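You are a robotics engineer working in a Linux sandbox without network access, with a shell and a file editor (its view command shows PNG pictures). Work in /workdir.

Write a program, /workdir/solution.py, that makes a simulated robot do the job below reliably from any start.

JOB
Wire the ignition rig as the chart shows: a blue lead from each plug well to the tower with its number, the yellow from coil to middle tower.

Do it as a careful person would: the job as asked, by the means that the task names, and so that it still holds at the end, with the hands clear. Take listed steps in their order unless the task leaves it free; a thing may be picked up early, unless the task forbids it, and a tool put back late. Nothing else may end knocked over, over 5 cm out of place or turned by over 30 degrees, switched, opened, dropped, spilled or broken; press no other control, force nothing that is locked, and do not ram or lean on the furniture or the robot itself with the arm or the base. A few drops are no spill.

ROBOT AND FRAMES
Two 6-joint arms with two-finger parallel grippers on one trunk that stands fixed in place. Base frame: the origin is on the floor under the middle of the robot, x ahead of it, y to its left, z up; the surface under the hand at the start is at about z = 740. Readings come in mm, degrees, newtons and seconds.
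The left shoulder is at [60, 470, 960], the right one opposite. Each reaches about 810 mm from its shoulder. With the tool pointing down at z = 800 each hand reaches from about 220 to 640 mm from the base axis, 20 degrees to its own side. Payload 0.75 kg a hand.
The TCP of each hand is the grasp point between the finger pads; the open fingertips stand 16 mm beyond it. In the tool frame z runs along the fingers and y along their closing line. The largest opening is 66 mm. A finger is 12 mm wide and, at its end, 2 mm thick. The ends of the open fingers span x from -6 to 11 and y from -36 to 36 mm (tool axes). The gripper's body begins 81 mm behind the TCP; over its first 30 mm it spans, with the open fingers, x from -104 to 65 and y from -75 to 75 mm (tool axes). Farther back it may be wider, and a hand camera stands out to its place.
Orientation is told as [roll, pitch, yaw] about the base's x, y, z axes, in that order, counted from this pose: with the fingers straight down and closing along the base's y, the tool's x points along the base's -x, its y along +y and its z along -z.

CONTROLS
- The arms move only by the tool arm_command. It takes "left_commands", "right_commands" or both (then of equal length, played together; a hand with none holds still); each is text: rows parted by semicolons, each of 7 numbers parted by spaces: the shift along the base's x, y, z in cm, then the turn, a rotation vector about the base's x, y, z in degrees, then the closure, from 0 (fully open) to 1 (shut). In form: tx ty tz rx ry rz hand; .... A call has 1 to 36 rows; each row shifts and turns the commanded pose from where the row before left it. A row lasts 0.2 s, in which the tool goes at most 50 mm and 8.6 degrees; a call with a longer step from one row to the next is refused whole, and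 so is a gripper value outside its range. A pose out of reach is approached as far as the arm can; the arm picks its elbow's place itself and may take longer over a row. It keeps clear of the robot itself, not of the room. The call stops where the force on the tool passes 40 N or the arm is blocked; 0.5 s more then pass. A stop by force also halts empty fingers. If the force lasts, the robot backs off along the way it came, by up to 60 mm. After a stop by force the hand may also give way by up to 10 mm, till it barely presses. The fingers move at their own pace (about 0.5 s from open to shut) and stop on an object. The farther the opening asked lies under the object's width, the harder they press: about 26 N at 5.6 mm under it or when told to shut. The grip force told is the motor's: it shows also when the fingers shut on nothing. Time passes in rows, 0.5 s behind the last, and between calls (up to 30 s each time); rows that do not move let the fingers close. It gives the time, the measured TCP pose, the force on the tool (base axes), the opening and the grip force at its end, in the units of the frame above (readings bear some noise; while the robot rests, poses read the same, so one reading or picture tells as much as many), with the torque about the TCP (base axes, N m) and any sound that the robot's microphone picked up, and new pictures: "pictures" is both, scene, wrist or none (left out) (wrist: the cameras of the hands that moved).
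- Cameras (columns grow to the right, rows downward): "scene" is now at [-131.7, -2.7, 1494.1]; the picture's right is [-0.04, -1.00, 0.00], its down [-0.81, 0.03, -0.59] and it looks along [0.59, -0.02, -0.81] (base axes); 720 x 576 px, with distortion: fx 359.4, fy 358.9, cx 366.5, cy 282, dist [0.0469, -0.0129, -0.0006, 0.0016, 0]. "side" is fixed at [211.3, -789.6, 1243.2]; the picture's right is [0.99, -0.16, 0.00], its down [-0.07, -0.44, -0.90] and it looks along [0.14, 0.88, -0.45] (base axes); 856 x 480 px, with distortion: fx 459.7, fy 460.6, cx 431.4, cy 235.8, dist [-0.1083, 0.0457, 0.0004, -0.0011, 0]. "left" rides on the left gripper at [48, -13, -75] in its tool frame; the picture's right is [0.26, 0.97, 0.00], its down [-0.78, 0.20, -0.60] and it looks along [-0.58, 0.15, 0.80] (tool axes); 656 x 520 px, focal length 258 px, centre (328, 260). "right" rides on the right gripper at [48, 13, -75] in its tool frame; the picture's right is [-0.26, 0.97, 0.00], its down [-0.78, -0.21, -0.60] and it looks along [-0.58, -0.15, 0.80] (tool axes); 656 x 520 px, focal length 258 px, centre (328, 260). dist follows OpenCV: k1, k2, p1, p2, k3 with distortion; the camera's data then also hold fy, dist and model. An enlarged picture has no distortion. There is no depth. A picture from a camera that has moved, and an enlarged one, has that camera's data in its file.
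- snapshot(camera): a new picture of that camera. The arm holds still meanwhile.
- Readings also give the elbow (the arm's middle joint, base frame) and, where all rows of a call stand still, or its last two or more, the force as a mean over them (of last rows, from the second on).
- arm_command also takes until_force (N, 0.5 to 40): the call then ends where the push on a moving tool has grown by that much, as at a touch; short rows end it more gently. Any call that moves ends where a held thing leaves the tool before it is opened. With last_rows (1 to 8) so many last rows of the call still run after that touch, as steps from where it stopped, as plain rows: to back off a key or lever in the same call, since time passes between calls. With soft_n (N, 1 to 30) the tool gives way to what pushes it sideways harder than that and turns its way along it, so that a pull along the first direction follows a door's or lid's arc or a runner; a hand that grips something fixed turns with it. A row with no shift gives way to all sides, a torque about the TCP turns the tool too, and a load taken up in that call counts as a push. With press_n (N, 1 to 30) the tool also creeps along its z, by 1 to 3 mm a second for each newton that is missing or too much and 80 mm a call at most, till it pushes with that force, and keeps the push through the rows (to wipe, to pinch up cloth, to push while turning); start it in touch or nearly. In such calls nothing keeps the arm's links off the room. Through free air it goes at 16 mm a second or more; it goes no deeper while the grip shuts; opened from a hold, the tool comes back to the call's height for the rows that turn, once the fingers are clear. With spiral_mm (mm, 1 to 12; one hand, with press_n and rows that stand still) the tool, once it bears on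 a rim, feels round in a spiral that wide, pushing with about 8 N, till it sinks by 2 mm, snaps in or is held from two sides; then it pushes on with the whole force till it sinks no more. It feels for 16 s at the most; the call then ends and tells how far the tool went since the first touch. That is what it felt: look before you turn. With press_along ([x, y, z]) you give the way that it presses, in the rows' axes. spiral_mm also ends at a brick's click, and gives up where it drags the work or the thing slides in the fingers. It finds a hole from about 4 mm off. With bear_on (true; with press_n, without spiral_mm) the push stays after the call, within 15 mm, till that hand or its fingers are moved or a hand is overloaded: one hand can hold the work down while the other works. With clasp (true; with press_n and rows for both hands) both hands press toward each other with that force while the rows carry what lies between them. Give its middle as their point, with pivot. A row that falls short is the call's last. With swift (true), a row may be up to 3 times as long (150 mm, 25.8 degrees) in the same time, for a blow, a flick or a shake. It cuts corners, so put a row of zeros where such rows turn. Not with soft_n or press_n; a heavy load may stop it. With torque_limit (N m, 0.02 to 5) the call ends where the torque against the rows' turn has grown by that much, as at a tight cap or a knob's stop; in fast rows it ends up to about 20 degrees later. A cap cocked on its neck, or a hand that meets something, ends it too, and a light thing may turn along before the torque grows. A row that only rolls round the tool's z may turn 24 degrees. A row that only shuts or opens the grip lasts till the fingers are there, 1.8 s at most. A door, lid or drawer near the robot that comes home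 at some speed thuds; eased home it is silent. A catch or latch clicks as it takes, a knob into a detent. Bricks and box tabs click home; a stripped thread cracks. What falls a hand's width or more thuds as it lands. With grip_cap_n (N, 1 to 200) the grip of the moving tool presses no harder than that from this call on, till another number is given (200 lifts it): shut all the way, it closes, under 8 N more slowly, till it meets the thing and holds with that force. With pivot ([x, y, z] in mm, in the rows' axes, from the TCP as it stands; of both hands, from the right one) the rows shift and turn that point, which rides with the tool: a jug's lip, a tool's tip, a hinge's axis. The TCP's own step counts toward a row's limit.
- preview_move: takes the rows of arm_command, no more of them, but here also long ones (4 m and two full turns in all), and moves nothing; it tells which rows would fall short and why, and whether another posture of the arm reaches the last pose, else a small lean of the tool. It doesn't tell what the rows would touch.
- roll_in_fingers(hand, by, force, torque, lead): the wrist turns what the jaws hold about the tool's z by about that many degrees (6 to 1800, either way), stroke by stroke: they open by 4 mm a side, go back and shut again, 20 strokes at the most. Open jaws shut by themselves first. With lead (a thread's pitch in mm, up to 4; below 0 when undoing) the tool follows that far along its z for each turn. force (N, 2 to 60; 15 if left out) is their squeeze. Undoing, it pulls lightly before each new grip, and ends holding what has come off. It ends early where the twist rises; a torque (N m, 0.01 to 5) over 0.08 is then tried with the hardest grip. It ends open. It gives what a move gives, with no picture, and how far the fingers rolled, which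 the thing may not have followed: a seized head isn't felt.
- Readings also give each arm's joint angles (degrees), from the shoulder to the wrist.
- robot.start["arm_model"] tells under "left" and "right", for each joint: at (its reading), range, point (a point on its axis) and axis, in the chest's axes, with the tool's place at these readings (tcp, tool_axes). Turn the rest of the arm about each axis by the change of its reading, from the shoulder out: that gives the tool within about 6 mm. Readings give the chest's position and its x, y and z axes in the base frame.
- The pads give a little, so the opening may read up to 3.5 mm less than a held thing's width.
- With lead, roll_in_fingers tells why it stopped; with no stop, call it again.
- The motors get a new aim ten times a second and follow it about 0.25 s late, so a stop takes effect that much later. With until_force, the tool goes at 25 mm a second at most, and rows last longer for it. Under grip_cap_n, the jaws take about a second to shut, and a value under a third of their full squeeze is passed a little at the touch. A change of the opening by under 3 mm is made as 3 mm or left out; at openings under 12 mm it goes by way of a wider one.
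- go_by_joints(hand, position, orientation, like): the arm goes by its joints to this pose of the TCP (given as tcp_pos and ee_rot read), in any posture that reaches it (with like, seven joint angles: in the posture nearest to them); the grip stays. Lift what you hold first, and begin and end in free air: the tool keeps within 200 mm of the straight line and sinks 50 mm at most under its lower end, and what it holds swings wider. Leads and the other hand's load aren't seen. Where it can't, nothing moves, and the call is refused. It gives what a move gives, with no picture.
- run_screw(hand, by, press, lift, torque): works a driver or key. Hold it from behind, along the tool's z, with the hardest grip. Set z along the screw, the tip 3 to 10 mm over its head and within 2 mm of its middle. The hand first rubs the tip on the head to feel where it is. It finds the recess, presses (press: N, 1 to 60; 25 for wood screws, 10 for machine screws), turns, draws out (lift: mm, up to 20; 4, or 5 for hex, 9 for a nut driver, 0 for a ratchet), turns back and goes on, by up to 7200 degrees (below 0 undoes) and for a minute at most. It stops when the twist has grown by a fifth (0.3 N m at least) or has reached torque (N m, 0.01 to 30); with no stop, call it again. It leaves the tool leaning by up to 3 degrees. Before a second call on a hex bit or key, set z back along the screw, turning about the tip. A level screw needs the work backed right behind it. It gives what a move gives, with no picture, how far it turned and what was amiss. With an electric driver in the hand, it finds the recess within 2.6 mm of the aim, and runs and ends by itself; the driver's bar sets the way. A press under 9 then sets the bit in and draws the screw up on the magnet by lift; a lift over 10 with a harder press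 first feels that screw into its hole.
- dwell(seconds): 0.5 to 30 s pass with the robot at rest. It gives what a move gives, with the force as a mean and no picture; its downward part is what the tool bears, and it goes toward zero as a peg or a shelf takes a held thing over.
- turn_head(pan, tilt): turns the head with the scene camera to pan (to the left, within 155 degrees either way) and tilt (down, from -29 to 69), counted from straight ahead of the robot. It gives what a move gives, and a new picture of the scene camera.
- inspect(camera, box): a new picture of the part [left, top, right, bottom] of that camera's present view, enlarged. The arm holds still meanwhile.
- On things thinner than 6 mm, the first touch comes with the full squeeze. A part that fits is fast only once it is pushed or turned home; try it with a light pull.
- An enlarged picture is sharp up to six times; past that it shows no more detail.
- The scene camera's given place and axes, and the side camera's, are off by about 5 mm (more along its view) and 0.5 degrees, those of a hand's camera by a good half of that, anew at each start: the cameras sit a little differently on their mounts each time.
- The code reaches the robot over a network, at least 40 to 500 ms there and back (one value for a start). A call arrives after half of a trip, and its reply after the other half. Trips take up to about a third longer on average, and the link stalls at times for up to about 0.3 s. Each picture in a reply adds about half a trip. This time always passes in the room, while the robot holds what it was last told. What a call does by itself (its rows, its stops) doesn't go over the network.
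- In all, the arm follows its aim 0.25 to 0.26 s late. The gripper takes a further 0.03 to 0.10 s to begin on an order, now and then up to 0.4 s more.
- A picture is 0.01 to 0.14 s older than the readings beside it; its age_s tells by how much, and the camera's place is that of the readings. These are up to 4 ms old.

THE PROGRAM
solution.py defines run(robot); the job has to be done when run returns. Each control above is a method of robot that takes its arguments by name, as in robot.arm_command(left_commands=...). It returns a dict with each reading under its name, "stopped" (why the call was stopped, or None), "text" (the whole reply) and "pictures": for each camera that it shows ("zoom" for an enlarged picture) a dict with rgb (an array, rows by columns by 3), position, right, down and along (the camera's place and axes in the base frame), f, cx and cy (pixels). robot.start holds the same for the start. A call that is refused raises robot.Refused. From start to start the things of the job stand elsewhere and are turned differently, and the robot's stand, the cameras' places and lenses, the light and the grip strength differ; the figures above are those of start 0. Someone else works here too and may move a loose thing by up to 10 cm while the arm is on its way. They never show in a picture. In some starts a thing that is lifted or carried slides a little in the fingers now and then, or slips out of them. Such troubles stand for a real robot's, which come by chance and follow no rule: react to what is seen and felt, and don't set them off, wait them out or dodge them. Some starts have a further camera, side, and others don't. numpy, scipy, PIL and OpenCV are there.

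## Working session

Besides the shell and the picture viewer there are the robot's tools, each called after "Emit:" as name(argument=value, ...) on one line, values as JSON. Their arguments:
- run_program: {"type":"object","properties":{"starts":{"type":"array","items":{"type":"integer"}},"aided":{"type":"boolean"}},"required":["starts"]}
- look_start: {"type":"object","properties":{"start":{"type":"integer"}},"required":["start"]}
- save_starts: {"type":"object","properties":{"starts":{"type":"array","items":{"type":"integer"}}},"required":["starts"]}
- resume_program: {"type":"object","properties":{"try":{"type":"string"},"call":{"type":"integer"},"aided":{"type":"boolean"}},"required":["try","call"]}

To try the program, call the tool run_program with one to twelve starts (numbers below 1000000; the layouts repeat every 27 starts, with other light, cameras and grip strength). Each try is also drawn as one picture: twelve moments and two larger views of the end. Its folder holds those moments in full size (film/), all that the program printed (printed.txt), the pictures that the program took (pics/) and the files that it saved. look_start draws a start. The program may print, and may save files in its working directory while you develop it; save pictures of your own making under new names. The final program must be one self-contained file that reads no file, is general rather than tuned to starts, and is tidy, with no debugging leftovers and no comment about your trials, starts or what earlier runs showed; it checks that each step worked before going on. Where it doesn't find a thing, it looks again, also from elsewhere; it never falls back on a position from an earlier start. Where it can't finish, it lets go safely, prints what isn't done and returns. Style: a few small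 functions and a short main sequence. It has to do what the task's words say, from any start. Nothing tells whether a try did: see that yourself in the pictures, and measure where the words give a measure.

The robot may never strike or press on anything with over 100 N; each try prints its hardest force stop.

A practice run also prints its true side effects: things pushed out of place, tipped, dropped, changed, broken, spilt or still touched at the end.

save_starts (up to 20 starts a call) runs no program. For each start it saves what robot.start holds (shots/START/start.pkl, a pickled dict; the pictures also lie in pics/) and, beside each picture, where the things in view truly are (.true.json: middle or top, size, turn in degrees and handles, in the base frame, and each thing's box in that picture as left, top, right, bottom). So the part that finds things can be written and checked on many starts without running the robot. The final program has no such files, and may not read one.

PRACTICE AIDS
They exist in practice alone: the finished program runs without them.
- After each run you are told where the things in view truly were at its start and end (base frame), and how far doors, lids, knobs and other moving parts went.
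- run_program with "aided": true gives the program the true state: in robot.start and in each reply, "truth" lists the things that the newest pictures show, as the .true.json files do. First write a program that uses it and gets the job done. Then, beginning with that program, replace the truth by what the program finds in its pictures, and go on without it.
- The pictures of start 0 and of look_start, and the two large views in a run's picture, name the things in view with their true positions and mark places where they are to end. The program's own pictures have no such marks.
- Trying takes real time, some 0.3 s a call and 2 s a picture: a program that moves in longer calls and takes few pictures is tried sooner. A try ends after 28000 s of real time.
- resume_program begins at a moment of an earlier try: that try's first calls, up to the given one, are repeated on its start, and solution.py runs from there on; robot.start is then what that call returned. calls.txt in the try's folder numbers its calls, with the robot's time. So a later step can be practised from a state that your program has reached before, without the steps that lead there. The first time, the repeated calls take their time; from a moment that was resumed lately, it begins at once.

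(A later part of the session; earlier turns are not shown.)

```bash
cd /workdir && cat src/30_arm* src/40_boot*
```

```text
# ---------------------------------------------------------------- arms

JOINTS = [0, 1, 3, 4, 5, 6]
DOWN = np.diag([-1.0, 1.0, -1.0])
OPEN = 66.0
STIFFNESS = np.array([2.6, 4.5, 4.3, 1.02, 2.6, 0.2])  # N m a degree
WIGGLE = np.array([0 * X] + [4 * turn(angle * X) @ Y for angle in range(0, 360, 60)] + [0 * X])  # N
TILT = 20.0  # the fingers take a boot tilted this far toward its tip


class Failed(Exception):
    """A step has not worked."""


def attitude(yaw, tilt, lean=0.0):
    """Tool axes: the fingers point down, tilted toward the heading yaw; the hand leans to the heading's right."""
    return turn(yaw * Z) @ turn(lean * X) @ turn(-tilt * Y) @ DOWN


class Arm:
    """One arm with its camera. A pose is (TCP, tool axes); pose is the true one, as far as it is calibrated."""

    def __init__(self, robot, side):
        self.robot, self.side, self.sign = robot, side, 1 if side == "left" else -1
        model, chest = robot.start["arm_model"][side], np.array(robot.start["chest axes"])
        self.model_joints = np.array(model["at"])[JOINTS]
        self.pivots = np.array(model["point"])[JOINTS] @ chest + robot.start["chest position"]
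        self.hinges = unit(np.array(model["axis"])[JOINTS] @ chest)
        self.tool = model["tcp"] @ chest + robot.start["chest position"], turn(turn_of((model["tool_axes"] @ chest).T))
        self.origin, self.turned, self.offsets = np.zeros(3), np.eye(3), np.zeros(6)
        self.play, self.slack = np.array([0.12, 1.0, 0.36, 0.08, 0.12, 0.08]), np.zeros(6)
        self.read(robot.start)
        self.aim, self.opening, self.held = self.joints, OPEN, None
        self.camera = View(robot.start["pictures"][side]).within(self.pose)

    def read(self, reply):
        told = Rotation.from_euler("xyz", reply[self.side + "_ee_rot"], degrees=True).as_matrix() @ DOWN
        seed = np.array(reply[self.side + "_joint angles"])[JOINTS]
        self.joints = (seed + self.inverse(np.array(reply[self.side + "_tcp_pos"]), told, seed)) / 2
        self.force = reply[self.side + "_force"] @ self.turned
        self.gap, self.heard = reply[self.side + "_finger_gap"], str(reply.get("heard"))

    def halted(self, reply):
        return reply["stopped"] or any(key.startswith(self.side + " hand out of reach") for key in reply)

    def follow(self, aim, reply):
        """Notes a move (with no aim: a stop), and where it has left each joint within the play that friction gives it."""
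        before = self.joints
        self.read(reply)
        if aim is None:
            self.aim, self.slack = self.joints, np.zeros(6)
            return
        moved = self.joints - before
        slack = np.clip(self.slack + aim - self.aim - moved, -self.play, self.play)
        short = (np.abs(moved) > 0.6) & (np.abs(moved).max() < 8)
        driven = (np.abs(moved) > max(0.15, np.abs(moved).max() / 20)) & ((self.play < 0.5) | (slack * moved > 0) | short)
        self.aim, self.slack = aim, np.where(driven, np.sign(moved) * self.play, slack)

    def aim_for(self, joints):
        step = joints - self.joints
        return self.aim + (step + np.sign(step) * self.play - self.slack) * (np.abs(step) > 0.04)

    def forward(self, joints):
        """The TCP, the tool's axes and the Jacobian (mm and degrees a degree) in the robot's frame."""
        axes, shift, pivots, hinges = np.eye(3), np.zeros(3), [], []
        for pivot, hinge, step in zip(self.pivots, self.hinges, turn(self.hinges * (joints - self.model_joints)[:, None])):
            pivots.append(axes @ pivot + shift)
            hinges.append(axes @ hinge)
            axes, shift = axes @ step, shift + axes @ (pivot - step @ pivot)
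        tcp = axes @ self.tool[0] + shift
        return tcp, axes @ self.tool[1], np.hstack([np.radians(np.cross(hinges, tcp - np.array(pivots))), hinges]).T

    def inverse(self, tcp, axes, joints):
        for _ in range(40):
            now, now_axes, jacobian = self.forward(joints)
            miss = np.r_[tcp - now, turn_of(axes @ now_axes.T)]
            step = np.linalg.solve(jacobian.T @ jacobian + 1e-3 * np.eye(6), jacobian.T @ miss)
            joints = joints + step / max(1, np.abs(step[:5]).max() / 15)
            if np.abs(step).max() < 1e-3:
                break
        return joints

    def pose_at(self, joints):
        tcp, axes, _ = self.forward(joints + self.offsets)
        return (tcp - self.origin) @ self.turned, self.turned.T @ axes

    @property
    def pose(self):
        return self.pose_at(self.joints)

    def joints_for(self, pose):
        """The last joint follows the hand's heading without a full turn, which would wind up a cable."""
        joints = self.inverse(self.turned @ pose[0] + self.origin, self.turned @ pose[1], self.model_joints) - self.offsets
        about = np.r_[np.zeros(5), joints[0] + self.sign * yaw_of(np.cross(pose[1][:, 1], Z))]
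        return about + (joints - about + 180) % 360 - 180

    def reaches(self, pose):
        joints = self.joints_for(pose)
        arrives = np.linalg.norm(self.pose_at(joints)[0] - pose[0]) < 1
        return arrives and joints[1] < 66 and joints[2] > 38 and 12 < joints[4] < 122 and abs(joints[5]) < 171

    def count(self, start, end, step):
        """How many rows of at most that step (mm) the way between two sets of joints takes."""
        rough = [self.forward(joints) for joints in np.linspace(start, end, 9)]
        swing = 8 * max(np.linalg.norm(turn_of(b[1] @ a[1].T)) for a, b in itertools.pairwise(rough))
        return int(max(np.linalg.norm(rough[-1][0] - rough[0][0]) / step, swing / min(8, step / 3))) + 1

    def rows(self, start, end, count):
        shift = (self.forward(end)[0] - self.forward(start)[0]) / count / 10
        axes = [self.forward(joints)[1] for joints in np.linspace(start, end, count + 1)]
        return [" ".join(f"{v:.4f}" for v in (*shift, *turn_of(b @ a.T), 1 - self.opening / OPEN))
                for a, b in itertools.pairwise(axes)]

    def place(self, picture):
        tcp, axes = self.pose
        return View(picture, tcp + axes @ self.camera.eye, axes @ self.camera.axes)

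    def look(self, points=None, most=4.0):
        """A picture of the hand's camera: the whole, or the part around the points."""
        if points is None:
            return self.place(self.robot.snapshot(camera=self.side)["pictures"][self.side])
        tcp, axes = self.pose
        box = self.camera.box((points - tcp) @ axes, most)
        return self.place(self.robot.inspect(camera=self.side, box=box)["pictures"]["zoom"])

    def shows(self, points):
        """Which points (in the tool's frame) the camera sees past or between the fingers."""
        eye, covered = self.camera.eye, np.zeros(len(points), bool)
        for x, end in ((11, 12), (9, 16), (-1, 16), (-9, -30)):
            crossing = eye + (points - eye) * ((x - eye[0]) / (points[:, :1] - eye[0]))
            covered |= (points[:, 0] < x) & (crossing[:, 2] < end) & (np.abs(crossing[:, 1]) > self.gap / 2 - 0.3)
        return ~covered

    def allows(self, pose):
        """Whether the robot would let the hand come as near to its own platform as the pose is."""
        rows = self.rows(self.aim, self.aim_for(self.joints_for(pose)), 4)
        return not any("fall short" in key for key in self.robot.preview_move(**{self.side + "_commands": ";".join(rows)}))

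    def jacobian(self, point):
        jacobian = np.kron(np.eye(2), self.turned.T) @ self.forward(self.joints + self.offsets)[2]
        jacobian[:3] += np.radians(np.cross(jacobian[3:].T, self.pose[1] @ point)).T
        return jacobian

    def grip(self, opening):
        self.opening = opening
        return drive({self: self.aim})

    def holds(self):
        if self.held and not (self.opening == 0 and 3 < self.gap < 2 * self.held.radius + 1):
            self.held = None
        return self.held is not None

    def holding(self, place, yaw, lean=0.0):
        """The pose that puts the held boot at the place, level and with that heading."""
        axes = attitude(yaw, self.held.tilt(), lean)
        axes = turn(np.degrees(np.cross(axes @ self.held.axis, heading(yaw)))) @ axes
        return place - axes @ self.held.place, axes

    def glide(self, pose, way, point):
        """Brings a point of the tool to where the pose puts it, in steps along one way, which keeps the joints'
        friction steady. False if something stops it short."""
        behind, lags = 0.0, [self.aim - self.joints]
        for _ in range(10):
            tcp, axes = self.pose
            miss = pose[0] + pose[1] @ point - tcp - axes @ point
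            left = miss @ way
            if left < 0.8 or behind > 2.5:
                break
            ahead = left if left < 4.4 else min(left / 2, 20)
            shift = ahead * way + np.clip(0.8 * (miss - left * way), -0.7 * ahead, 0.7 * ahead)
            step = np.linalg.solve(self.jacobian(point), np.r_[shift, turn_of(pose[1] @ axes.T) * (left > 12)])
            if not drive({self: self.aim_for(self.joints + step / max(1, np.abs(step).max() / 20))}):
                return False
            behind += (ahead - (self.pose[0] - tcp + (self.pose[1] - axes) @ point) @ way) * (left < 9)
            lags.append(self.aim - self.joints)
        self.lag = np.median(lags[:3], 0) if behind > 2.5 else np.mean(lags[-3:], 0)
        if behind > 2.5:
            drive({self: self.joints + self.lag})
        return behind <= 2.5

    def press(self, pose, lag, force):
        """Aims beyond the pose by as much as the joints give under that force along x, and wiggles the held boot."""
        give = np.degrees(self.jacobian(self.held.place)[:3]) / 1000 / STIFFNESS
        return drive({self: self.joints_for(pose) + lag + (force * X + WIGGLE) @ give}, 20)


def drive(aims, step=30.0):
    """Moves the arms together to their aimed joints, or through several such. False after a stop."""
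    legs = {arm: list(itertools.pairwise(np.vstack([arm.aim, aim]))) for arm, aim in aims.items()}
    counts = np.max([[arm.count(*leg, step) for leg in legs[arm]] for arm in aims], 0)
    rows = {arm: [row for leg, count in zip(legs[arm], counts) for row in arm.rows(*leg, count)] for arm in aims}
    for first in range(0, counts.sum(), 36):
        commands = {arm.side + "_commands": ";".join(rows[arm][first:first + 36]) for arm in aims}
        reply = next(iter(aims)).robot.arm_command(**commands)
        if any(arm.halted(reply) for arm in aims):
            break
    whole = not any(arm.halted(reply) for arm in aims)
    for arm in aims:
        arm.follow(legs[arm][-1][1] if whole else None, reply)
    trace(aims, reply)  # DEBUG
    return whole


def move(poses, step=30.0):
    for arm in poses:
        arm.aim = arm.joints + arm.slack
    return drive({arm: arm.aim_for(arm.joints_for(pose)) for arm, pose in poses.items()}, step)


def travel(poses, step=30.0):
    """A move through free air, which has to arrive with all that the hands hold."""
    loaded = [arm for arm in poses if arm.held]
    if not move(poses, step):
        raise Failed("a hand was stopped on its way")
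    if not all(map(Arm.holds, loaded)):
        raise Failed("a boot has slipped out of the fingers")


def park(*arms):
    """Takes the hands up and aside, out of the scene camera's view of the leads."""
    move({arm: ((np.array([330, 420 * arm.sign, 1000]) - arm.origin) @ arm.turned, DOWN) for arm in arms}, 45)


def measure_play(arm):
    """Finds how far the shoulder lags either way."""
    lags = []
    for swing in (-3.6, 3.6):
        drive({arm: arm.aim + swing * np.eye(6)[1]})
        lags.append(arm.aim[1] - arm.joints[1])
    arm.play[1] = arm.slack[1] = 0.48 * (lags[1] - lags[0])


def place_camera(arm):
    """Finds the camera's place on the hand from the open fingertips."""
    points, tangents = straight_edges(np.vstack([FINGER_EDGES, FINGER_EDGES * [1, -1, 1]]), 1.5)
    tcp, axes = arm.pose
    view = arm.look(tcp + (points * [1, 1.2, 1]) @ axes.T).within(arm.pose)
    shift, quality = search(lambda shifts, blur: view.match(points - shifts[:, None], tangents, blur).mean(1),
                            np.zeros(3), [2.5] * 3, np.geomspace(6, 1, 14), 200)
    log('mount', shift, quality, 'play', arm.play[1])  # DEBUG
    if quality < 0.15:
        raise Failed("a hand's camera doesn't see its fingers")
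    arm.camera.eye = arm.camera.eye + shift


def rig_rays(arm, joints, view, doubt):
    """The joints, the rig's points that a view from them shows, and the camera's rays to these."""
    tcp, axes = arm.pose_at(joints)
    view.eye, view.axes = tcp + axes @ arm.camera.eye, axes @ arm.camera.axes
    e, A = view.eye, view.axes  # DEBUG
    if doubt:
        register(view, [5] * 3, [doubt] * 3, 6)
    quality = register(view, [3] * 3, [1] * 3, 1.5)
    log('view %.2f' % quality, view.eye - e, turn_of(view.axes @ A.T))  # DEBUG
    if quality < 0.05:
        raise Failed("a hand's camera doesn't see the rig")
    points, tangents = rig_outline(view.eye)
    points = points[view.match(points[None], tangents, 1)[0] > 0.25]
    return joints, points, unit((points - view.eye) @ view.axes)


def calibrate(arm, head):
    """Finds the offsets of the arm's joints from its camera's views of the rig."""
    arm.origin, arm.turned, arm.offsets, arm.opening = head.origin, head.turned, np.zeros(6), OPEN
    middle = 250 if arm.sign > 0 else -20
    travel({arm: (np.array([-170, middle, 230]), attitude(0, -5))}, 45)
    measure_play(arm)
    place_camera(arm)
    views, sights = [], []
    for x, y, z, yaw, tilt in [(-110, 0, 170, 0, 20), (-130, -50, 110, 25, 25), (-130, 40, 120, -30, 25),
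                               (-70, -50, 75, 0, 20), (-70, 60, 75, 0, 20)]:
        move({arm: (np.array([x, middle + arm.sign * y, z]), attitude(arm.sign * yaw, tilt))})
        views.append((arm.joints, arm.look()))
        sights.append(rig_rays(arm, *views[-1], 1.5 if sights else 3))
        dump('cal', views[-1][1], q=arm.joints)  # DEBUG
        fit_offsets(arm, head, sights)
    if fit_offsets(arm, head, [rig_rays(arm, *view, 0) for view in views]) > 50:
        raise Failed("a hand's camera doesn't agree with the rig")


def fit_offsets(arm, head, sights):
    """Sets the arm's offsets so that its camera's rays meet the rig's points; gives the cost that is left."""
    def misses(values):
        arm.offsets, arm.origin, arm.turned = values[:6], head.origin + values[6:9], turn(values[9:12]) @ head.turned
        out = [values / ([0.5, 1, 1, 2.5, 2.5, 2.5, 6, 6, 6, 0.1, 0.1, 0.5] + [0.3] * 3 + [0.7] * len(sights))]
        for (joints, points, rays), play in zip(sights, values[15:]):
            tcp, axes = arm.pose_at(joints + play * np.eye(6)[5])
            seen = unit(((points - tcp) @ axes - arm.camera.eye) @ arm.camera.axes @ turn(values[12:15]))
            out.append((seen - rays).ravel() * 1200 / np.sqrt(len(points) + 50))
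        return np.concatenate(out)

    best = least_squares(misses, np.zeros(15 + len(sights)))
    misses(best.x)
    log('offsets', best.x, 'cost %.1f' % best.cost)  # DEBUG
    return best.cost


# ---------------------------------------------------------------- boots

GRIP = 20.0  # the fingers take a boot this far behind its shoulder


class Boot:
    """A boot of a lead: place is the point of its axis where it is gripped, axis points to its tip."""

    def __init__(self, kind, place, axis, quality=0.0, colour=None):
        self.colour = colour
        self.kind, self.place, self.axis, self.quality = kind, np.array(place, float), unit(axis), quality
        self.radius, self.reach = SHAPES[kind][:, 1].max(), GRIP + SHAPES[kind][-1, 0]
        self.tip, self.rear = self.place + self.reach * self.axis, self.place + (GRIP + SHAPES[kind][0, 0]) * self.axis
        self.solid = SHAPES[kind], self.place + GRIP * self.axis, self.axis

    def moved(self, shift, axes):
        return Boot(self.kind, shift + axes @ self.place, axes @ self.axis, self.quality)

    def tilt(self):
        return np.degrees(np.arcsin(self.axis[2]))

    def surroundings(self, margin):
        return np.array([self.tip, self.rear])[:, None] + margin * np.vstack([np.eye(3), -np.eye(3)])

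    def overlaps(self, other):
        gaps = np.linspace(self.rear, self.tip, 10)[:, None] - np.linspace(other.rear, other.tip, 20)[3:-3]
        return (np.linalg.norm(gaps, axis=-1).min(1) < 13).sum() > 3

    def fitted(self, view, spread, coarse, shown=None, squash=1.0):
        """The boot as the view shows it, sought within the spread (along, across, up, pitch, yaw)."""
        across = unit(np.cross(Z, self.axis))
        frame = np.array([self.axis, across, np.cross(self.axis, across)])
        points, tangents = outline([self.solid], view.eye, 1.5)
        points = points - (1 - squash) * np.outer((points - self.place) @ across, across)
        if shown:
            points, tangents = points[shown(points)], tangents[shown(points)]

        def score(changes, blur):
            turns, places = turn(-changes[:, 3:] @ frame[1:]), self.place + changes[:, None, :3] @ frame
            return view.match((points - self.place) @ turns + places, tangents @ turns, blur).mean(1)

        best, quality = search(score, np.zeros(5), spread, np.geomspace(coarse, 1, 18), 200)
        return Boot(self.kind, self.place + best[:3] @ frame, turn(best[3:] @ frame[1:]) @ self.axis, quality)


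def seated(name):
    """The boot that belongs in a socket, pushed home."""
    colour = "yellow" if name in ("coil", "tower middle") else "blue"
    return Boot("black" if "well" in name else "gray", SOCKETS[name] - GRIP * X, X, colour=colour)


def looks_plugged(view, name):
    """Whether the view shows the boot in the socket rather than the mouth that it would hide."""
    solid, shifts = seated(name).solid, grid((-1.5, 0, 1.5), (-1, -0.5, 0, 0.5, 1), [0])[:, None]
    points, tangents = outline([solid], view.eye, 1.5)
    boot = view.match(points + shifts, tangents, 1.5)[:, points[:, 0] < -0.5]
    points, tangents = outline([socket_solid(name)], view.eye, 0.8)
    mouth = view.match(points + shifts, tangents, 1.5)[:, hidden(points, view.eye, [solid])]
    return boot.mean(1).max() > mouth.mean(1).max() - 0.05
```

```bash
cd /workdir && cat src/50_survey* src/60_handle*
```

```text
# ---------------------------------------------------------------- finding the leads

BENCH = np.stack(np.meshgrid(np.arange(-330, 70, 2.0), np.arange(-310, 560, 2.0), [6.0], indexing="ij"), -1)[:, :, 0]
LENGTHS = {"blue": 450.0, "yellow": 288.0}
EDGE = -220.0  # to the right of this, a boot tips over the bench's edge


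def colours(view, shown):
    """For each place of the bench, how far (0 to 1) it looks blue, yellow, black and gray, judged against the wood."""
    logs = view.sample(np.log(cv2.GaussianBlur(view.rgb, (0, 0), 0.8) + 12), BENCH)
    shown = shown & (view.sample(np.ones_like(view.rgb[..., 0]), BENCH) > 0.99)
    wood = logs[shown & (BENCH[..., 0] < -20)]
    wood = wood[wood[:, 0] > wood[:, 2] + 0.1]
    wood = np.median(wood, 0) if len(wood) else np.log([210, 180, 140])
    (r, g, b), glare = cv2.split(logs), np.log(252.5 + 12)
    warmth = max(wood[0] - wood[2], 0.35 if wood[0] > glare else 0.25)

    def ramp(values, low, high):
        return np.float32(np.clip((values - low) / (high - low), 0, 1) * shown)

    blue = ramp(b - r, 0.25, 0.55)
    return {"blue": blue, "yellow": ramp(2 * g - b - r - wood @ (-1, 2, -1), 0.2, 0.45),
            "black": (ramp((r - b) / warmth, 0.9, 0.55) - blue) * ramp(b - wood[2], -0.35, -0.6),
            "gray": (ramp((r - b) / warmth, 0.7, 0.4) - blue) * ramp(b - wood[2], -0.7, -0.45) * ramp(r - glare, 0, -0.02)}


def on_bench(chart, points):
    """Reads a chart of the bench at the points."""
    where = ((points[..., 1::-1] - BENCH[0, 0, 1::-1]) / 2).astype(np.float32)
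    return cv2.remap(chart, where, None, cv2.INTER_LINEAR)


def likeness(charts, cable, kind, yaw):
    """For each place of the bench, how much it looks like a boot of that heading with its cable behind it."""
    offsets = 2 * grid(range(-26, 27), range(-26, 27), [0]).reshape(53, 53, 3)
    along, across = offsets @ heading(yaw) - GRIP, np.abs(offsets @ heading(yaw + 90))
    body = np.uint8(across < np.interp(along, *SHAPES[kind].T, left=0, right=0) * (kind == "black" or along < 0))
    around = cv2.dilate(body, np.ones((7, 7))) - cv2.dilate(body, np.ones((3, 3)))
    behind = (-64 < along) & (along < -45) & (across < 2)
    body, around, behind = (cv2.filter2D(chart, -1, np.float32(patch / patch.sum()))
                            for chart, patch in ((charts[kind], body), (charts[kind], around), (cable, behind)))
    return (body - around) * behind


def apparent(point, eye):
    """Where on the bench a point above it seems to lie."""
    return eye + (point - eye) * (eye[2] - BENCH[0, 0, 2]) / (eye[2] - point[2])


def find_boots(view, charts, plugged):
    cable = cv2.morphologyEx(np.maximum(charts["blue"], charts["yellow"]), cv2.MORPH_TOPHAT, np.ones((11, 11)))
    cable = cv2.dilate(cable, np.ones((3, 3)))
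    choices = list(itertools.product(("black", "gray"), range(0, 360, 8)))
    scores = np.array([likeness(charts, cable, *choice) for choice in choices]) * (BENCH[..., 0] < -8) * (BENCH[..., 1] > EDGE - 16)
    for name in plugged:
        scores *= np.linalg.norm(BENCH - apparent(seated(name).place, view.eye), axis=-1) > 20
    found, view = [], view.vivid()
    while scores.max() > 0.3 and len(found) < 16:
        choice, i, j = np.unravel_index(scores.argmax(), scores.shape)
        kind, yaw = choices[choice]
        boot = Boot(kind, BENCH[i, j] + 3 * unit(view.eye - BENCH[i, j]), heading(yaw)).fitted(view, [2, 1.5, 0.3, 2, 4], 2)
        boot.edge = boot.quality  # DEBUG
        boot.quality += scores.max() * (boot.quality > 0.09)
        behind = (boot.rear - np.arange(2, 16)[:, None] * boot.axis)[None]
        boot.colour = max(LENGTHS, key=lambda colour: on_bench(charts[colour], behind).mean())
        found.append(boot)
        alike = np.array([heading(other) @ boot.axis > 0 for _, other in choices])
        scores[alike] *= np.linalg.norm(BENCH - BENCH[i, j], axis=-1) > 15
    return found


def follow_cable(chart, boot, eye):
    """Smooth courses of a cable's length from the boot along the charted colour, and what speaks against each."""
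    count = int(LENGTHS[boot.colour] / 12)
    step, bends = (LENGTHS[boot.colour] - boot.rear[2] ** 2 / 450) / count, np.array([-30, -20, -12, -6, 0, 6, 12, 20, 30])
    courses, yaws, costs = boot.rear[None, None], yaw_of(-boot.axis)[None], np.zeros(1)
    for aloft in np.interp(np.arange(count) * step, [30, 200], [1, 0]):
        parents = np.repeat(np.arange(len(yaws)), len(bends))
        yaws, costs = (yaws[:, None] + bends).ravel(), (costs[:, None] + (bends / 30) ** 2).ravel()
        points = courses[parents, -1:] + heading(yaws)[:, None] * step * np.array([[1 / 3], [2 / 3], [1]])
        costs = costs + 1 - on_bench(chart, points + aloft * (apparent(boot.rear, eye) - boot.rear)).mean(1)
        order = np.argsort(costs)
        cells = np.round(points[order, -1, :2] / 3) @ (1, 1e3) + np.round(yaws[order] / 12) * 1e6
        keep = order[np.sort(np.unique(cells, return_index=True)[1])[:1500]]
        courses, yaws, costs = np.hstack([courses[parents[keep]], points[keep, -1:]]), yaws[keep], costs[keep]
    return courses, costs


def crossing(course, other):
    """The points of a course just before and after it crosses the other, or None if it doesn't."""
    course, other = (np.vstack([np.linspace(a, b, 4, endpoint=False) for a, b in itertools.pairwise(c)]) for c in (course, other))
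    shifts = (course[:, None] - other) * (1, 1, 0)
    nearest = np.linalg.norm(shifts, axis=-1).argmin(1)
    shifts = shifts[np.arange(len(course)), nearest]
    gaps, sides = np.linalg.norm(shifts, axis=1), np.cross(shifts, np.gradient(other, axis=0)[nearest])[:, 2]
    apart = [0, *np.flatnonzero(gaps > 14), len(course) - 1]
    for a, b in itertools.pairwise(apart):
        if gaps[a:b + 1].min() < 5 and (sides[a] * sides[b] < 0 or gaps[[a, b]].min() < 7):
            return course[[a, b]] * (1, 1, 0) + 7 * Z
    return None


def sheen(view, ends):
    """How bright blue cable stays on its way between two points. One that lies over it cuts it with a dark flank."""
    r, _, b = cv2.split(cv2.GaussianBlur(view.rgb, (0, 0), 0.8))
    spots = view.pixels(ends[:, None] + grid(range(-4, 5), range(-3, 4), [0])).astype(np.float32)
    for level in range(252, 0, -4):
        _, parts = cv2.connectedComponents(np.uint8((b > level) & (b > 1.3 * r)))
        if np.intersect1d(*cv2.remap(np.float32(parts), spots, None, cv2.INTER_NEAREST)).any():
            return level
    return 0


def boot_beyond(end, way, kind, colour):
    """The boot at the end of a cable that runs that way. Past the bench's right edge it hangs down."""
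    yaw = yaw_of(way)
    x, y, _ = end - (GRIP + SHAPES[kind][0, 0]) * heading(yaw)
    over = max(0, EDGE - y)
    return Boot(kind, (x, y, 8 - over ** 2 / 160), heading(yaw, -0.4 * over), colour=colour)


class Survey:
    """What lies on the bench, as the views show it."""

    def __init__(self, eye, plugged):
        self.eye, self.plugged, self.charts, self.boots = eye, plugged, {}, []

    def add(self, view, shown):
        charts = colours(view, shown)
        self.charts = {name: np.maximum(chart, self.charts.get(name, 0)) for name, chart in charts.items()}
        found, self.boots = self.boots + find_boots(view, charts, self.plugged), []
        for boot in sorted(found, key=lambda boot: -boot.quality):
            if boot.quality > 0.62 and not any(boot.overlaps(other) for other in self.boots):
                self.boots.append(boot)
        for boot in self.ends("yellow", "gray") if self.surplus("yellow", "gray") > 0 else ():
            costs = {}
            for boot.colour in LENGTHS:
                costs[boot.colour] = self.courses(boot)[1].min() / LENGTHS[boot.colour]
            boot.colour = min(costs, key=costs.get)
        self.__dict__.setdefault('views', []).append((view, shown))  # DEBUG

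    def ends(self, colour, kind):
        return [boot for boot in self.boots if (boot.colour, boot.kind) == (colour, kind)]

    def surplus(self, colour, kind):
        """How many more such boots have been found than there must be loose."""
        loose = [seated(name) for name in SOCKETS if name not in self.plugged]
        return len(self.ends(colour, kind)) - sum((boot.colour, boot.kind) == (colour, kind) for boot in loose)

    def lacks(self, colour):
        return min(self.surplus(colour, "black"), self.surplus(colour, "gray")) < 0

    def courses(self, boot):
        return follow_cable(np.maximum(self.charts[boot.colour], 0.5 * np.max(list(self.charts.values()), 0)), boot, self.eye)

    def link(self, boot, others):
        """For each of the other boots: what speaks against its being on this one's cable, and that cable's course."""
        courses, costs = self.courses(boot)
        ways = unit(courses[:, -1] - courses[:, -2])
        doubts = [costs + np.linalg.norm((courses[:, -1] - other.rear)[:, :2], axis=1) / 5 + 4 * (1 - ways @ other.axis)
                  for other in others]
        return [(doubt.min(), courses[doubt.argmin()]) for doubt in doubts]

    def course(self, boot, other):
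        return self.link(boot, [other])[0][1]

    def far_end(self, boot):
        """The boot that must lie at the other end of this one's cable."""
        courses, costs = self.courses(boot)
        course = courses[costs.argmin()]
        kind = "black" if (boot.colour, boot.kind) == ("blue", "gray") else "gray"
        return boot_beyond(course[-1], course[-1] - course[-4], kind, boot.colour)

    def overhanging(self, colour):
        """The boot, if any, at the end of a cable that runs over the bench's right edge."""
        _, parts, sizes, _ = cv2.connectedComponentsWithStats(np.uint8(self.charts[colour] > 0.5))
        cable = BENCH[(parts > 0) & (sizes[parts, cv2.CC_STAT_AREA] > 80) & (BENCH[..., 1] < EDGE + 15)]
        if len(cable) < 12:
            return []
        end = cable[cable[:, 1] < cable[:, 1].min() + 3].mean(0)
        return [boot_beyond(end, end - cable.mean(0), "gray", colour)]

    def roomiest(self, places, yaw, merits):
        """Of the places, the one that best adds free bench for a boot and the fingers to its merit."""
        free = 2 * cv2.distanceTransform(np.uint8(sum(self.charts.values()) < 0.6), cv2.DIST_L2, 5)
        spots = places[:, None] + np.array([-22, -7, 7, 20, 33])[:, None] * heading(yaw)
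        return places[np.argmax(np.minimum((on_bench(free, spots) - [-4, 6, 6, 0, -4]).min(1), 16) + merits)]

    def spot(self, x, y, yaw):
        """A free place for a boot near (x, y), with its heading."""
        shifts = grid(range(-36, 37, 2), range(-4, 5, 4), [0])
        return self.roomiest(shifts + (x, y, 0), yaw, -0.05 * np.linalg.norm(shifts, axis=1)), yaw


# ---------------------------------------------------------------- taking, laying and plugging a boot

HIGH = 175.0  # the hands travel at this height
HANG = 380.0  # held at this height, the yellow lead hangs free
LOWERING = [(-100, 10, 340, 90), (-90, 40, 260, 90), (-85, 80, 180, 90)]  # lays its free end out to the right
TILTS, ANY_TILTS, LEANS = (20, 12, 28), (20, 12, 28, 0, 40, -12, -24), range(-35, 36, 5)
RIG_BOXES = [((0, 90, 0), (200, 390, 132)), ((0, -37, 0), (200, 37, 117)), ((18, -60, 0), (200, 60, 139)),
             ((0, -132, 0), (200, -108, 76)), ((20, -150, 0), (200, -90, 94)), ((0, -190, -9), (200, 400, 2))]
FINGER = np.array([(-1, 1, 16), (9, 1, 16), (-5, 19, -10), (12, 19, -10), (-11, 42, -45), (16, 42, -45)])
PALM = np.vstack([grid((-20, 0, 20), (-75, 75), (-81, -111)), grid((-104, -75, -45, 70), (-30, 0, 30), [-81])])


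def hand_points(opening):
    finger = FINGER + opening / 2 * Y
    return np.vstack([finger, finger * (1, -1, 1), PALM])


def clearance(pose, plugged):
    """How far the half open hand stays from the rig and the boots in it."""
    boxes = np.array(RIG_BOXES + [(SOCKETS[name] - (55, 10, 200), SOCKETS[name] + 10) for name in plugged], float)
    points = (pose[0] + hand_points(28) @ pose[1].T)[:, None]
    return np.maximum(boxes[:, 0] - points, points - boxes[:, 1]).max(2).min()


def straddle(boot, axes, opening, above):
    """The pose at which the fingers are on both sides of a lying boot, their lowest corner that far above the bench."""
    lowest = ((hand_points(opening) - (3, 0, 16)) @ axes[2]).min()
    depth = min((boot.radius - above + lowest) / -axes[2, 2], 8)
    return boot.place - axes @ (3, 0, 16 - depth), axes


def grasp_axes(arm, boot, plugged, tilts=TILTS):
    """The most upright way of holding the hand at the boot that is in reach and clear of the rig and the robot."""
    options = []
    for tilt, lean in itertools.product(tilts, LEANS):
        pose = straddle(boot, attitude(yaw_of(boot.axis), tilt + boot.tilt(), lean), 20, 0)
        gap = clearance(pose, plugged)
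        if gap > 3:
            options.append((abs(lean) * (1 + abs(tilt) / 25) + abs(tilt - 20) / 2 + 3 * max(0, 10 - gap), pose))
    for _, (tcp, axes) in sorted(options, key=lambda option: option[0]):
        far = (arm.turned @ tcp + arm.origin)[0] + (PALM @ axes[0]).min() > 200
        if arm.reaches((tcp, axes)) and arm.reaches((tcp + 45 * Z, axes)) and (far or arm.allows((tcp - 3 * (X + Z), axes))):
            return axes
    return None


def overhead(arm, pose, height=HIGH):
    """The pose raised to that height; as far as the reach asks, it leans less and is drawn toward the shoulder."""
    tcp, axes = np.r_[pose[0][:2], height], pose[1]
    inward = unit((arm.pivots[1] - arm.origin) @ arm.turned - tcp) * (1, 1, 0)
    upright = np.degrees(np.cross(axes[:, 1], unit(axes[:, 1] * (1, 1, 0))))
    choices = sorted(grid(range(0, 120, 15), (0, 0.5, 1)), key=lambda choice: choice @ (1, 40))
    poses = [(tcp + drawn * inward, turn(share * upright) @ axes) for drawn, share in choices]
    return next(filter(arm.reaches, poses), poses[0])


def rise(*arms):
    move({arm: (arm.pose[0] + 15 * Z - 30 * arm.pose[1][:, 2], arm.pose[1]) for arm in arms}, 15)
    move({arm: overhead(arm, arm.pose, max(HIGH, arm.pose[0][2])) for arm in arms})


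def let_go(*arms):
    for arm in arms:
        arm.opening, arm.held = 27.0, None
    drive({arm: arm.aim for arm in arms})
    rise(*arms)
    park(*arms)


def take(arm, boot, plugged, tilts=TILTS):
    """Grips a boot where it lies, after a close look at it."""
    axes, arm.opening = grasp_axes(arm, boot, plugged, tilts), 2 * boot.radius + 10
    if axes is None:
        raise Failed("a boot lies out of reach")
    hover = straddle(boot, axes, arm.opening, 0)[0] + 42 * np.cross(boot.axis, axes[:, 1]), axes
    travel({arm: overhead(arm, hover)}, 45)
    travel({arm: (hover[0] + 20 * Z, axes)})
    travel({arm: hover})
    view = arm.look(boot.surroundings(30))
    raw = view  # DEBUG
    view = view.vivid()
    seen = max((boot.fitted(view, wide * np.array([3, 3, 2, 3, 4]), 5 * wide).fitted(view, [2, 1, 2, 4, 2], 2) for wide in (1, 2, 2.5)),
               key=lambda boot: boot.quality)
    axes = grasp_axes(arm, seen, plugged, tilts) if seen.quality > 0.22 else None
    log('take', dump('take', raw, b=seen.__dict__, b0=boot.__dict__), arm.side, seen.kind, seen.place, 'off', seen.place - boot.place, 'yaw %.0f pitch %.0f' % (yaw_of(seen.axis), seen.tilt()), 'q', seen.quality, None if axes is None else axes[:, 2].round(2).tolist())  # DEBUG
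    if axes is None:
        raise Failed("a boot doesn't lie where it seemed to")
    tcp = straddle(seen, axes, arm.opening, 1.5)[0]
    travel({arm: (tcp + 26 * Z, axes)})
    arm.glide((tcp, axes), -Z, 14 * Z)
    arm.grip(2 * seen.radius + 1)
    arm.glide(straddle(seen, axes, 16, 1), -Z, 14 * Z)
    tcp, axes = arm.pose
    arm.grip(0)
    log('held', (seen.place - tcp) @ axes, arm.gap)  # DEBUG
    if not 7 < arm.gap < 2 * seen.radius - 2:
        raise Failed("the fingers have missed a boot")
    arm.held = Boot(seen.kind, (seen.place - tcp) @ axes * (1, 0, 1), seen.axis @ axes * (1, 0, 1))
    if arm.held.place[2] > 17.5:
        raise Failed("the fingers hold a boot by its top only")


def draw_back(arm):
    """Draws the taken boot out from under whatever lies on its tip."""
    tcp, axes = arm.pose
    travel({arm: (tcp - 22 * axes @ arm.held.axis + 7 * Z, axes)}, 10)


def lift(arms, height=130.0):
    """Lifts the boots that the hands have taken, with their cable slack."""
    poses = {arm: (arm.pose[0] - 12 * arm.pose[1] @ arm.held.axis + 45 * Z, arm.pose[1]) for arm in arms}
    travel(poses, 15)
    travel({arm: overhead(arm, pose, height) for arm, pose in poses.items()}, 20)


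def guide(arm, waypoints):
    """Carries the held boot through the (x, y, z, yaw)."""
    for *place, yaw in waypoints:
        travel({arm: overhead(arm, arm.holding(np.array(place), yaw), place[2])}, 20)


def draw_out(arm):
    """Pulls the yellow lead out from under the others and up till it hangs free, turns it round, and lowers it before
    the middle tower so that its free end comes to lie at the bench's right edge."""
    boot = arm.held.moved(*arm.pose)
    x, y, yaw = min(boot.place[0], -70), boot.place[1], yaw_of(boot.axis)
    up = [(x, -215, 70, -90), (x - 20, -225, HANG, -90)] if yaw < -40 else [(x, y, 130, yaw), (-130, y, HANG, yaw)]
    across = [(-130, -120, HANG, 0)] if yaw < 0 else []
    guide(arm, up + across + LOWERING + [(-80, 70, 120, 90), (-77, 20, 110, 45)])


def draw_in(arm):
    """Lifts the yellow lead's free end steeply back onto the bench; dragged, its boot would catch on the edge."""
    guide(arm, [(-75, -15, 150, 0), (-100, -130, 280, 0), (-120, -120, HANG, 0)] + LOWERING)


def lying(arm, place, yaw, plugged):
    """The pose that holds the boot just above that place of the bench."""
    boot = Boot(arm.held.kind, place + (arm.held.radius + 4) * Z, heading(yaw))
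    for tilts in ([arm.held.tilt()], TILTS):
        axes = grasp_axes(arm, boot, plugged, tilts)
        if axes is not None:
            return boot.place - axes @ arm.held.place, axes
    return arm.holding(boot.place + 15 * Z, yaw)


def lay(places, plugged):
    """Lays the held boots down, each at its (place, yaw) or where the way there is barred, and lets go."""
    poses = {arm: lying(arm, *place, plugged) for arm, place in places.items()}
    if not move({arm: overhead(arm, pose, 130) for arm, pose in poses.items()}, 20):
        boots = {arm: arm.held.moved(*arm.pose) for arm in places if arm.holds()}
        poses = {arm: lying(arm, np.minimum(boot.place, (-85, 430, 0)), yaw_of(boot.axis), plugged) for arm, boot in boots.items()}
    for height in (25, 8, 0):
        if not poses or not move({arm: (tcp + height * Z, axes) for arm, (tcp, axes) in poses.items()}, 20):
            break
    let_go(*places)


def sight(arm, name):
    """Looks between the fingers: notes how the boot sits in them, and gives the place of the socket if it is seen."""
    mouth = SOCKETS[name]
    view = arm.look(np.vstack([*arm.held.moved(*arm.pose).surroundings(14), mouth - 25 * Z]))
    view.edges(1)
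    near, squash = view.within(arm.pose), min(1, (arm.gap + 2.5) / (2 * arm.held.radius))
    guesses = [Boot(arm.held.kind, arm.held.place, heading(180, tilt)) for tilt in (-15, -3, 9, 21, 33)] + [arm.held]
    held = max((guess.fitted(near, [4, 0.5, 2.5, 4, 1], 6, arm.shows, squash) for guess in guesses), key=lambda boot: boot.quality)
    held = held.fitted(near, [1.5, 0.5, 1.5, 3, 1], 2, arm.shows, squash)
    tcp, axes = arm.pose
    points, tangents = outline([socket_solid(name)], view.eye, 0.8, [held.moved(tcp, axes).solid])
    shown = arm.shows((points - tcp) @ axes)
    shift, quality = search(lambda shifts, blur: (view.match(points + shifts[:, None], tangents, blur) * shown).sum(1) / (shown.sum() + 1),
                            np.zeros(3), [0.8, 2.5, 2.5], np.geomspace(6, 1, 12), 200)
    log('sight', dump('sight', view, h=held.__dict__, pose=arm.pose, pts=points[shown] + shift, gap=arm.gap, name=name, h0=arm.held.__dict__), name, 'held', held.place, 'tilt %.0f' % np.degrees(np.arcsin(held.axis[2])), 'dtip', held.tip - arm.held.tip, held.quality, 'socket', shift, quality, 'gap', arm.gap)  # DEBUG
    arm.held = held
    return mouth + shift if quality > 0.07 else None


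def facing(arm, tip):
    """The pose that points the held boot into the rig with its tip at that place, leaning as little as the reach allows."""
    home = tip * (0, 1, 1) - (GRIP - 15) * X
    lean = -arm.sign * next((lean for lean in range(0, 40, 4) if arm.reaches(arm.holding(home, 0, -arm.sign * lean))), 40)
    axes = arm.holding(tip, 0, lean)[1]
    return tip - axes @ arm.held.tip, axes


def line_up(arm, name):
    """Brings the held boot in line with the socket, just short of it. Gives the socket's place."""
    for limit in (1.8, 1.8, 3, 5):
        tcp, axes = facing(arm, SOCKETS[name])
        travel({arm: (tcp - 42 * X, axes)}, 20)
        travel({arm: (tcp - 27 * X, axes)})
        arm.glide((tcp - 10 * X, axes), X, arm.held.tip)
        arm.grip(0)
        mouth = sight(arm, name)
        if not arm.holds() or arm.held.quality < 0.2 or not (-9 < arm.held.place[0] < 14 and 7 < arm.held.tilt() < 38):
            raise Failed("a boot sits badly in the fingers")
        boot = arm.held.moved(*arm.pose)
        facing_it = mouth is not None and np.linalg.norm((boot.tip - mouth)[1:]) < 7
        if facing_it and boot.axis[0] > np.cos(np.radians(limit)):
            return mouth
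    raise Failed(f"a boot won't line up with {name}")


def enter(arm, mouth):
    """Sets the tip of the held boot into the mouth. Gives how the joints lag on that way when they bear nothing."""
    tip, axes = arm.held.tip, arm.pose[1]
    arm.glide((mouth - 2 * X - axes @ tip, axes), X, tip)
    lag = arm.lag
    arm.glide((mouth + 5 * X - axes @ tip, axes), X, tip)
    return lag


def push_home(arm, mouth, lag):
    """Pushes the entered boot straight along the socket, harder where it sticks, till it snaps in, and then once more."""
    force, axes = 8, arm.pose[1]
    while force < 33:
        before = arm.held.moved(*arm.pose)
        place = before.place + (mouth - before.place) * (0, 0.5, 0.5)
        moving = arm.press((place - axes @ arm.held.place, axes), lag, force)
        tip = arm.held.moved(*arm.pose).tip
        log('  push', force, tip - mouth, (arm.held.moved(*arm.pose).place - mouth)[1:], turn_of(arm.pose[1] @ axes.T), arm.force)  # DEBUG
        if "snap" in arm.heard:
            arm.press((arm.pose[0] + X, axes), lag, min(force, 20))
            log('SNAP', force, tip - mouth, arm.held.moved(*arm.pose).tip - mouth)  # DEBUG
            return True
        astray = np.linalg.norm((tip - mouth)[1:]) > 6 or tip[0] - mouth[0] > arm.held.reach - GRIP + 5
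        if not moving or astray or (force > 10 and tip[0] - mouth[0] < 3.5):
            break
        force += 3 * (tip[0] - before.tip[0] < 0.8)
    log('NOSNAP', force, tip - mouth)  # DEBUG
    return False


def withdraw(arm, mouth, lag):
    """Pulls the held boot straight out of the socket's mouth."""
    axes = arm.pose[1]
    lag = lag - 2 * arm.play * np.sign(np.linalg.solve(arm.jacobian(arm.held.place), np.r_[X, 0, 0, 0]))
    force = 0
    for _ in range(20):
        before = arm.held.moved(*arm.pose)
        if not arm.press((before.place - 2 * X - axes @ arm.held.place, axes), lag, -force):
            break
        tip = arm.held.moved(*arm.pose).tip
        log('  pull', force, tip - mouth)  # DEBUG
        if tip[0] < mouth[0] + 1:
            drive({arm: arm.joints + lag})
            break
        force = min(force + 4 * (before.tip[0] - tip[0] < 1.5), 28)


def plug(arm, name):
    """Plugs the held boot into the socket and lets go of it."""
    travel({arm: overhead(arm, facing(arm, SOCKETS[name] - 42 * X), SOCKETS[name][2] + 70)}, 20)
    for offset in (0 * Z, 0 * Z, 1.4 * Z, -1.4 * Z, 1.4 * Y, -1.4 * Y):
        mouth = line_up(arm, name)
        lag = enter(arm, mouth + offset)
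        if push_home(arm, mouth + offset, lag):
            drive({arm: arm.joints + lag - arm.play * np.sign(np.linalg.solve(arm.jacobian(arm.held.place), np.r_[X, 0, 0, 0]))})
            arm.slack = np.zeros(6)
            let_go(arm)
            return
        withdraw(arm, mouth, lag)
    travel({arm: facing(arm, SOCKETS[name] - 42 * X)}, 20)
    raise Failed(f"a boot won't go into {name}")
```

```bash
cd /workdir && cat my/build.sh my/l.sh my/ed.py my/off.py my/t15.py my/dbg.py; cat my/exp.py my/e31.py; ls runs | tail -40
```

```text
#!/bin/bash
cd /workdir; cat src/*.py > my/sol.py; if [ -n "$1" ]; then cat my/sol.py "$@" > solution.py; else cp my/sol.py solution.py; fi
#!/bin/bash
for r in "$@"; do echo "== $r"; grep -v '^   \.\|^  pu\|^view\|^offsets\|^mount' $r/log.txt | sed 's/  */ /g'; done
def sub(f,*pairs):
    f='/workdir/src/'+f if '/' not in f else f
    s=open(f).read()
    for a,b in zip(pairs[::2],pairs[1::2]):
        assert s.count(a)==1,(f,a,s.count(a))
        s=s.replace(a,b)
    open(f,'w').write(s)
def cut(f,a,b,new):
    f='/workdir/src/'+f
    s=open(f).read();i=s.index(a);j=s.index(b,i) if b else len(s)
    open(f,'w').write(s[:i]+new+s[j:])
# offline job from a run's record
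import sys,os;sys.path.insert(0,'/workdir/my')
from d import *;import sol;from sol import *
os.chdir('/tmp');exec(open('/workdir/my/dbg.py').read(),sol.__dict__);os.chdir('/workdir')
sol.log=lambda *a:print(*a);sol.dump=lambda *a,**k:0
class Rb:
    def preview_move(self,**k): return {}
def job_of(run,t=1e9):
    return sol.revive_job(Rb(),[r for r in recs(run) if r['reply']['clock']<=t][-1]['st'])
def survey_of(f):
    d=undump(f);S=Survey(d['v'].eye,d['plugged'])
    for v,s in zip(d['views'],d['shown']): S.add(v,np.unpackbits(s)[:BENCH[...,0].size].reshape(BENCH.shape[:2])>0)
    return S
# ortho views of survey dumps with the stored boots
import sys;sys.path.insert(0,'/workdir/my')
from d import *;from sol import *
def ortho(f,s=1.0):
    d=undump(f);G=np.stack(np.meshgrid(np.arange(130,-330,-s),np.arange(540,-260,-s),[6.],indexing='ij'),-1)[:,:,0]
    im=np.zeros(G.shape)
    for v in d['views']:
        o=v.sample(v.rgb,G);m=v.sample(np.ones(v.rgb.shape[:2],np.float32),G)>.999;im[m]=o[m]
    im=(255*(im[:,:,::-1]/255)**.7).astype(np.uint8).copy()
    px=lambda p:(int((540-p[1])/s),int((130-p[0])/s))
    for b in d['boots']: cv2.arrowedLine(im,px(b['rear']),px(b['tip']),(0,255,0) if b['kind']=='gray' else (255,0,255),1,cv2.LINE_AA)
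    return label(im,f.split('/')[-2]+' '+f.split('/')[-1][:3])
if __name__=='__main__':
    c=int(sys.argv[1]);mont([ortho(f,max(1,c*800/1900)) for f in sys.argv[2:]],c)


import pickle, time
np.set_printoptions(precision=1, suppress=True, linewidth=200)
_N = [0]
def dump(tag, view, **kw):
    _N[0] += 1
    vs = view if isinstance(view, list) else [view]
    pickle.dump(dict(views=[dict(png=cv2.imencode('.png', v.rgb.astype(np.uint8))[1], f=v.f, centre=v.centre, eye=v.eye, axes=v.axes) for v in vs], **kw), open('%03d_%s.pkl' % (_N[0], tag), 'wb'))
    return _N[0]
_LOG = open('log.txt', 'w')
_LAST = {}
_CALLS = [0]
def log(*a):
    print(*[('%.2f' % v if isinstance(v, (float, np.floating)) else v) for v in a], file=_LOG, flush=True)
def trace(aims, reply):
    _LAST.update(reply)
    extra = {k: v for k, v in reply.items() if v and ('sound' in k or k == 'stopped' or 'heard' in k or 'reach' in k) or 'leant' in k}
    if extra and extra != {'heard': 'snap'}: log('EVENT %.1f' % reply['clock'], str(extra)[:160])
    for A in aims:
        log('   . %.1f' % reply['clock'], A.side[0], A.pose[0], 'lag', A.aim - A.joints, 'F', A.force, 'gap', A.gap, extra or '')
def true_boots(A, truth):
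    E = [np.array(e) for l in truth if 'lead' in l['name'] for e in l.get('corners', [])]
    out = []
    for t in truth:
        if 'boot' in t['name'] and E:
            c = np.array(t['centre']); e = min(E, key=lambda e: np.linalg.norm(e - c)); ax = unit(c - e) @ A.turned
            kind = 'black' if 'plug' in t['name'] else 'gray'
            out.append(Boot(kind, (c - A.origin) @ A.turned + ax * ((9 if kind == 'black' else 14.5) - GRIP), ax))
    return out
_ARMS = {}
_JOB = []
_REC = open('rec.pkl', 'wb')
_trace0 = trace
def trace(aims, reply):
    _trace0(aims, reply)
    for A in aims: _ARMS[A.side] = A
    st = {s: {k: (v.__dict__ if isinstance(v, Boot) else v) for k, v in A.__dict__.items() if k not in ('robot', 'camera')} | dict(eye=A.camera.eye, axes=A.camera.axes) for s, A in _ARMS.items()}
    if _JOB and hasattr(_JOB[-1], 'head'):
        J = _JOB[-1]; st['job'] = dict(plugged=set(J.plugged), couples=J.couples[-8:], rests={a.side: r for a, r in J.rests.items()}, head=(J.head.origin, J.head.turned, J.head.view.eye, J.head.view.axes, J.head.view.f, J.head.view.centre, J.head.view.rgb.shape))
    pickle.dump(dict(reply={k: v for k, v in reply.items() if k not in ('pictures', 'text', 'truth')}, st=st, moved=[A.side for A in aims]), _REC); _REC.flush()
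def revive(robot, st):
    arms = []
    for side in ('left', 'right'):
        A = Arm.__new__(Arm); A.__dict__.update(st[side]); A.robot = robot
        for k, v in st[side].items():
            if isinstance(v, dict) and 'kind' in v: setattr(A, k, Boot(v['kind'], v['place'], v['axis'], v['quality']))
        A.camera = View(dict(rgb=np.zeros((520, 656, 3)), f=258, cx=328, cy=260, right=X, down=Y, along=Z), A.eye, A.axes); arms.append(A); _ARMS[side] = A
    return arms
def peek(A, tag):
    if 'truth' not in A.robot.start: return
    r = A.robot.snapshot(camera='scene')
    T = r['truth']; T = T['things'] if isinstance(T, dict) else T
    E = [(np.array(e) - A.origin) @ A.turned for l in T if 'coil lead' in l['name'] for e in l.get('corners', [])]
    log('peek', tag, A.pose[0], 'ends', *E)
def revive_job(robot, st):
    J = Job.__new__(Job); J.robot = robot; J.left, J.right = J.arms = tuple(revive(robot, st)); j = st['job']; _JOB.append(J)
    J.misses = []; J.plugged, J.couples, J.rests = j['plugged'], j['couples'], {a: j['rests'][a.side] for a in J.arms if a.side in j['rests']}
    H = J.head = Head.__new__(Head); H.robot = robot; H.origin, H.turned, eye, axes, f, c, shape = j['head']
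    H.view = View(dict(rgb=np.zeros(shape), f=f, cx=c[0] + .5, cy=c[1] + .5, right=X, down=Y, along=Z), eye, axes)
    return J
# usage: python3 my/exp.py runs/X call file.py  -> solution.py with ST = arms' state at that call
import sys,pickle,base64,subprocess;sys.path.insert(0,'/workdir/my')
from d import recs
run,call,f=sys.argv[1:4]
t=float([l for l in open(run+'/calls.txt') if l.split()[0]==call][0].split()[1])
st=[r for r in recs(run) if r['reply']['clock']<=t+.06][-1]['st']
open('/tmp/st.py','w').write("\nimport base64\nST=pickle.loads(base64.b64decode(%r))\n"%base64.b64encode(pickle.dumps(st)))
subprocess.run(['my/build.sh','my/dbg.py','/tmp/st.py',f])
def run(robot):
    J = revive_job(robot, ST); A = J.right
    draw_in(A); peek(A, 'in'); J.clear_hands(); peek(A, 'laid')
    J.persist(J.wire_next, 9)
    J.survey('blue')
    print(J.plugged)
024_start33
024_start35
024_start37
024_start38
024_start57
026_start56
026_start63
026_start64
026_start65
026_start66
026_start84
027_start28
027_start35
027_start55
027_start65
027_start66
027_start82
028_start14
028_start15
028_start16
028_start17
028_start18
028_start19
029_start17
030_start109
030_start41
030_start42
030_start44
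030_start68
030_start69
030_start71
031_start17
032_start20
032_start21
032_start22
032_start23
032_start24
032_start25
032_start26
032_start98
```

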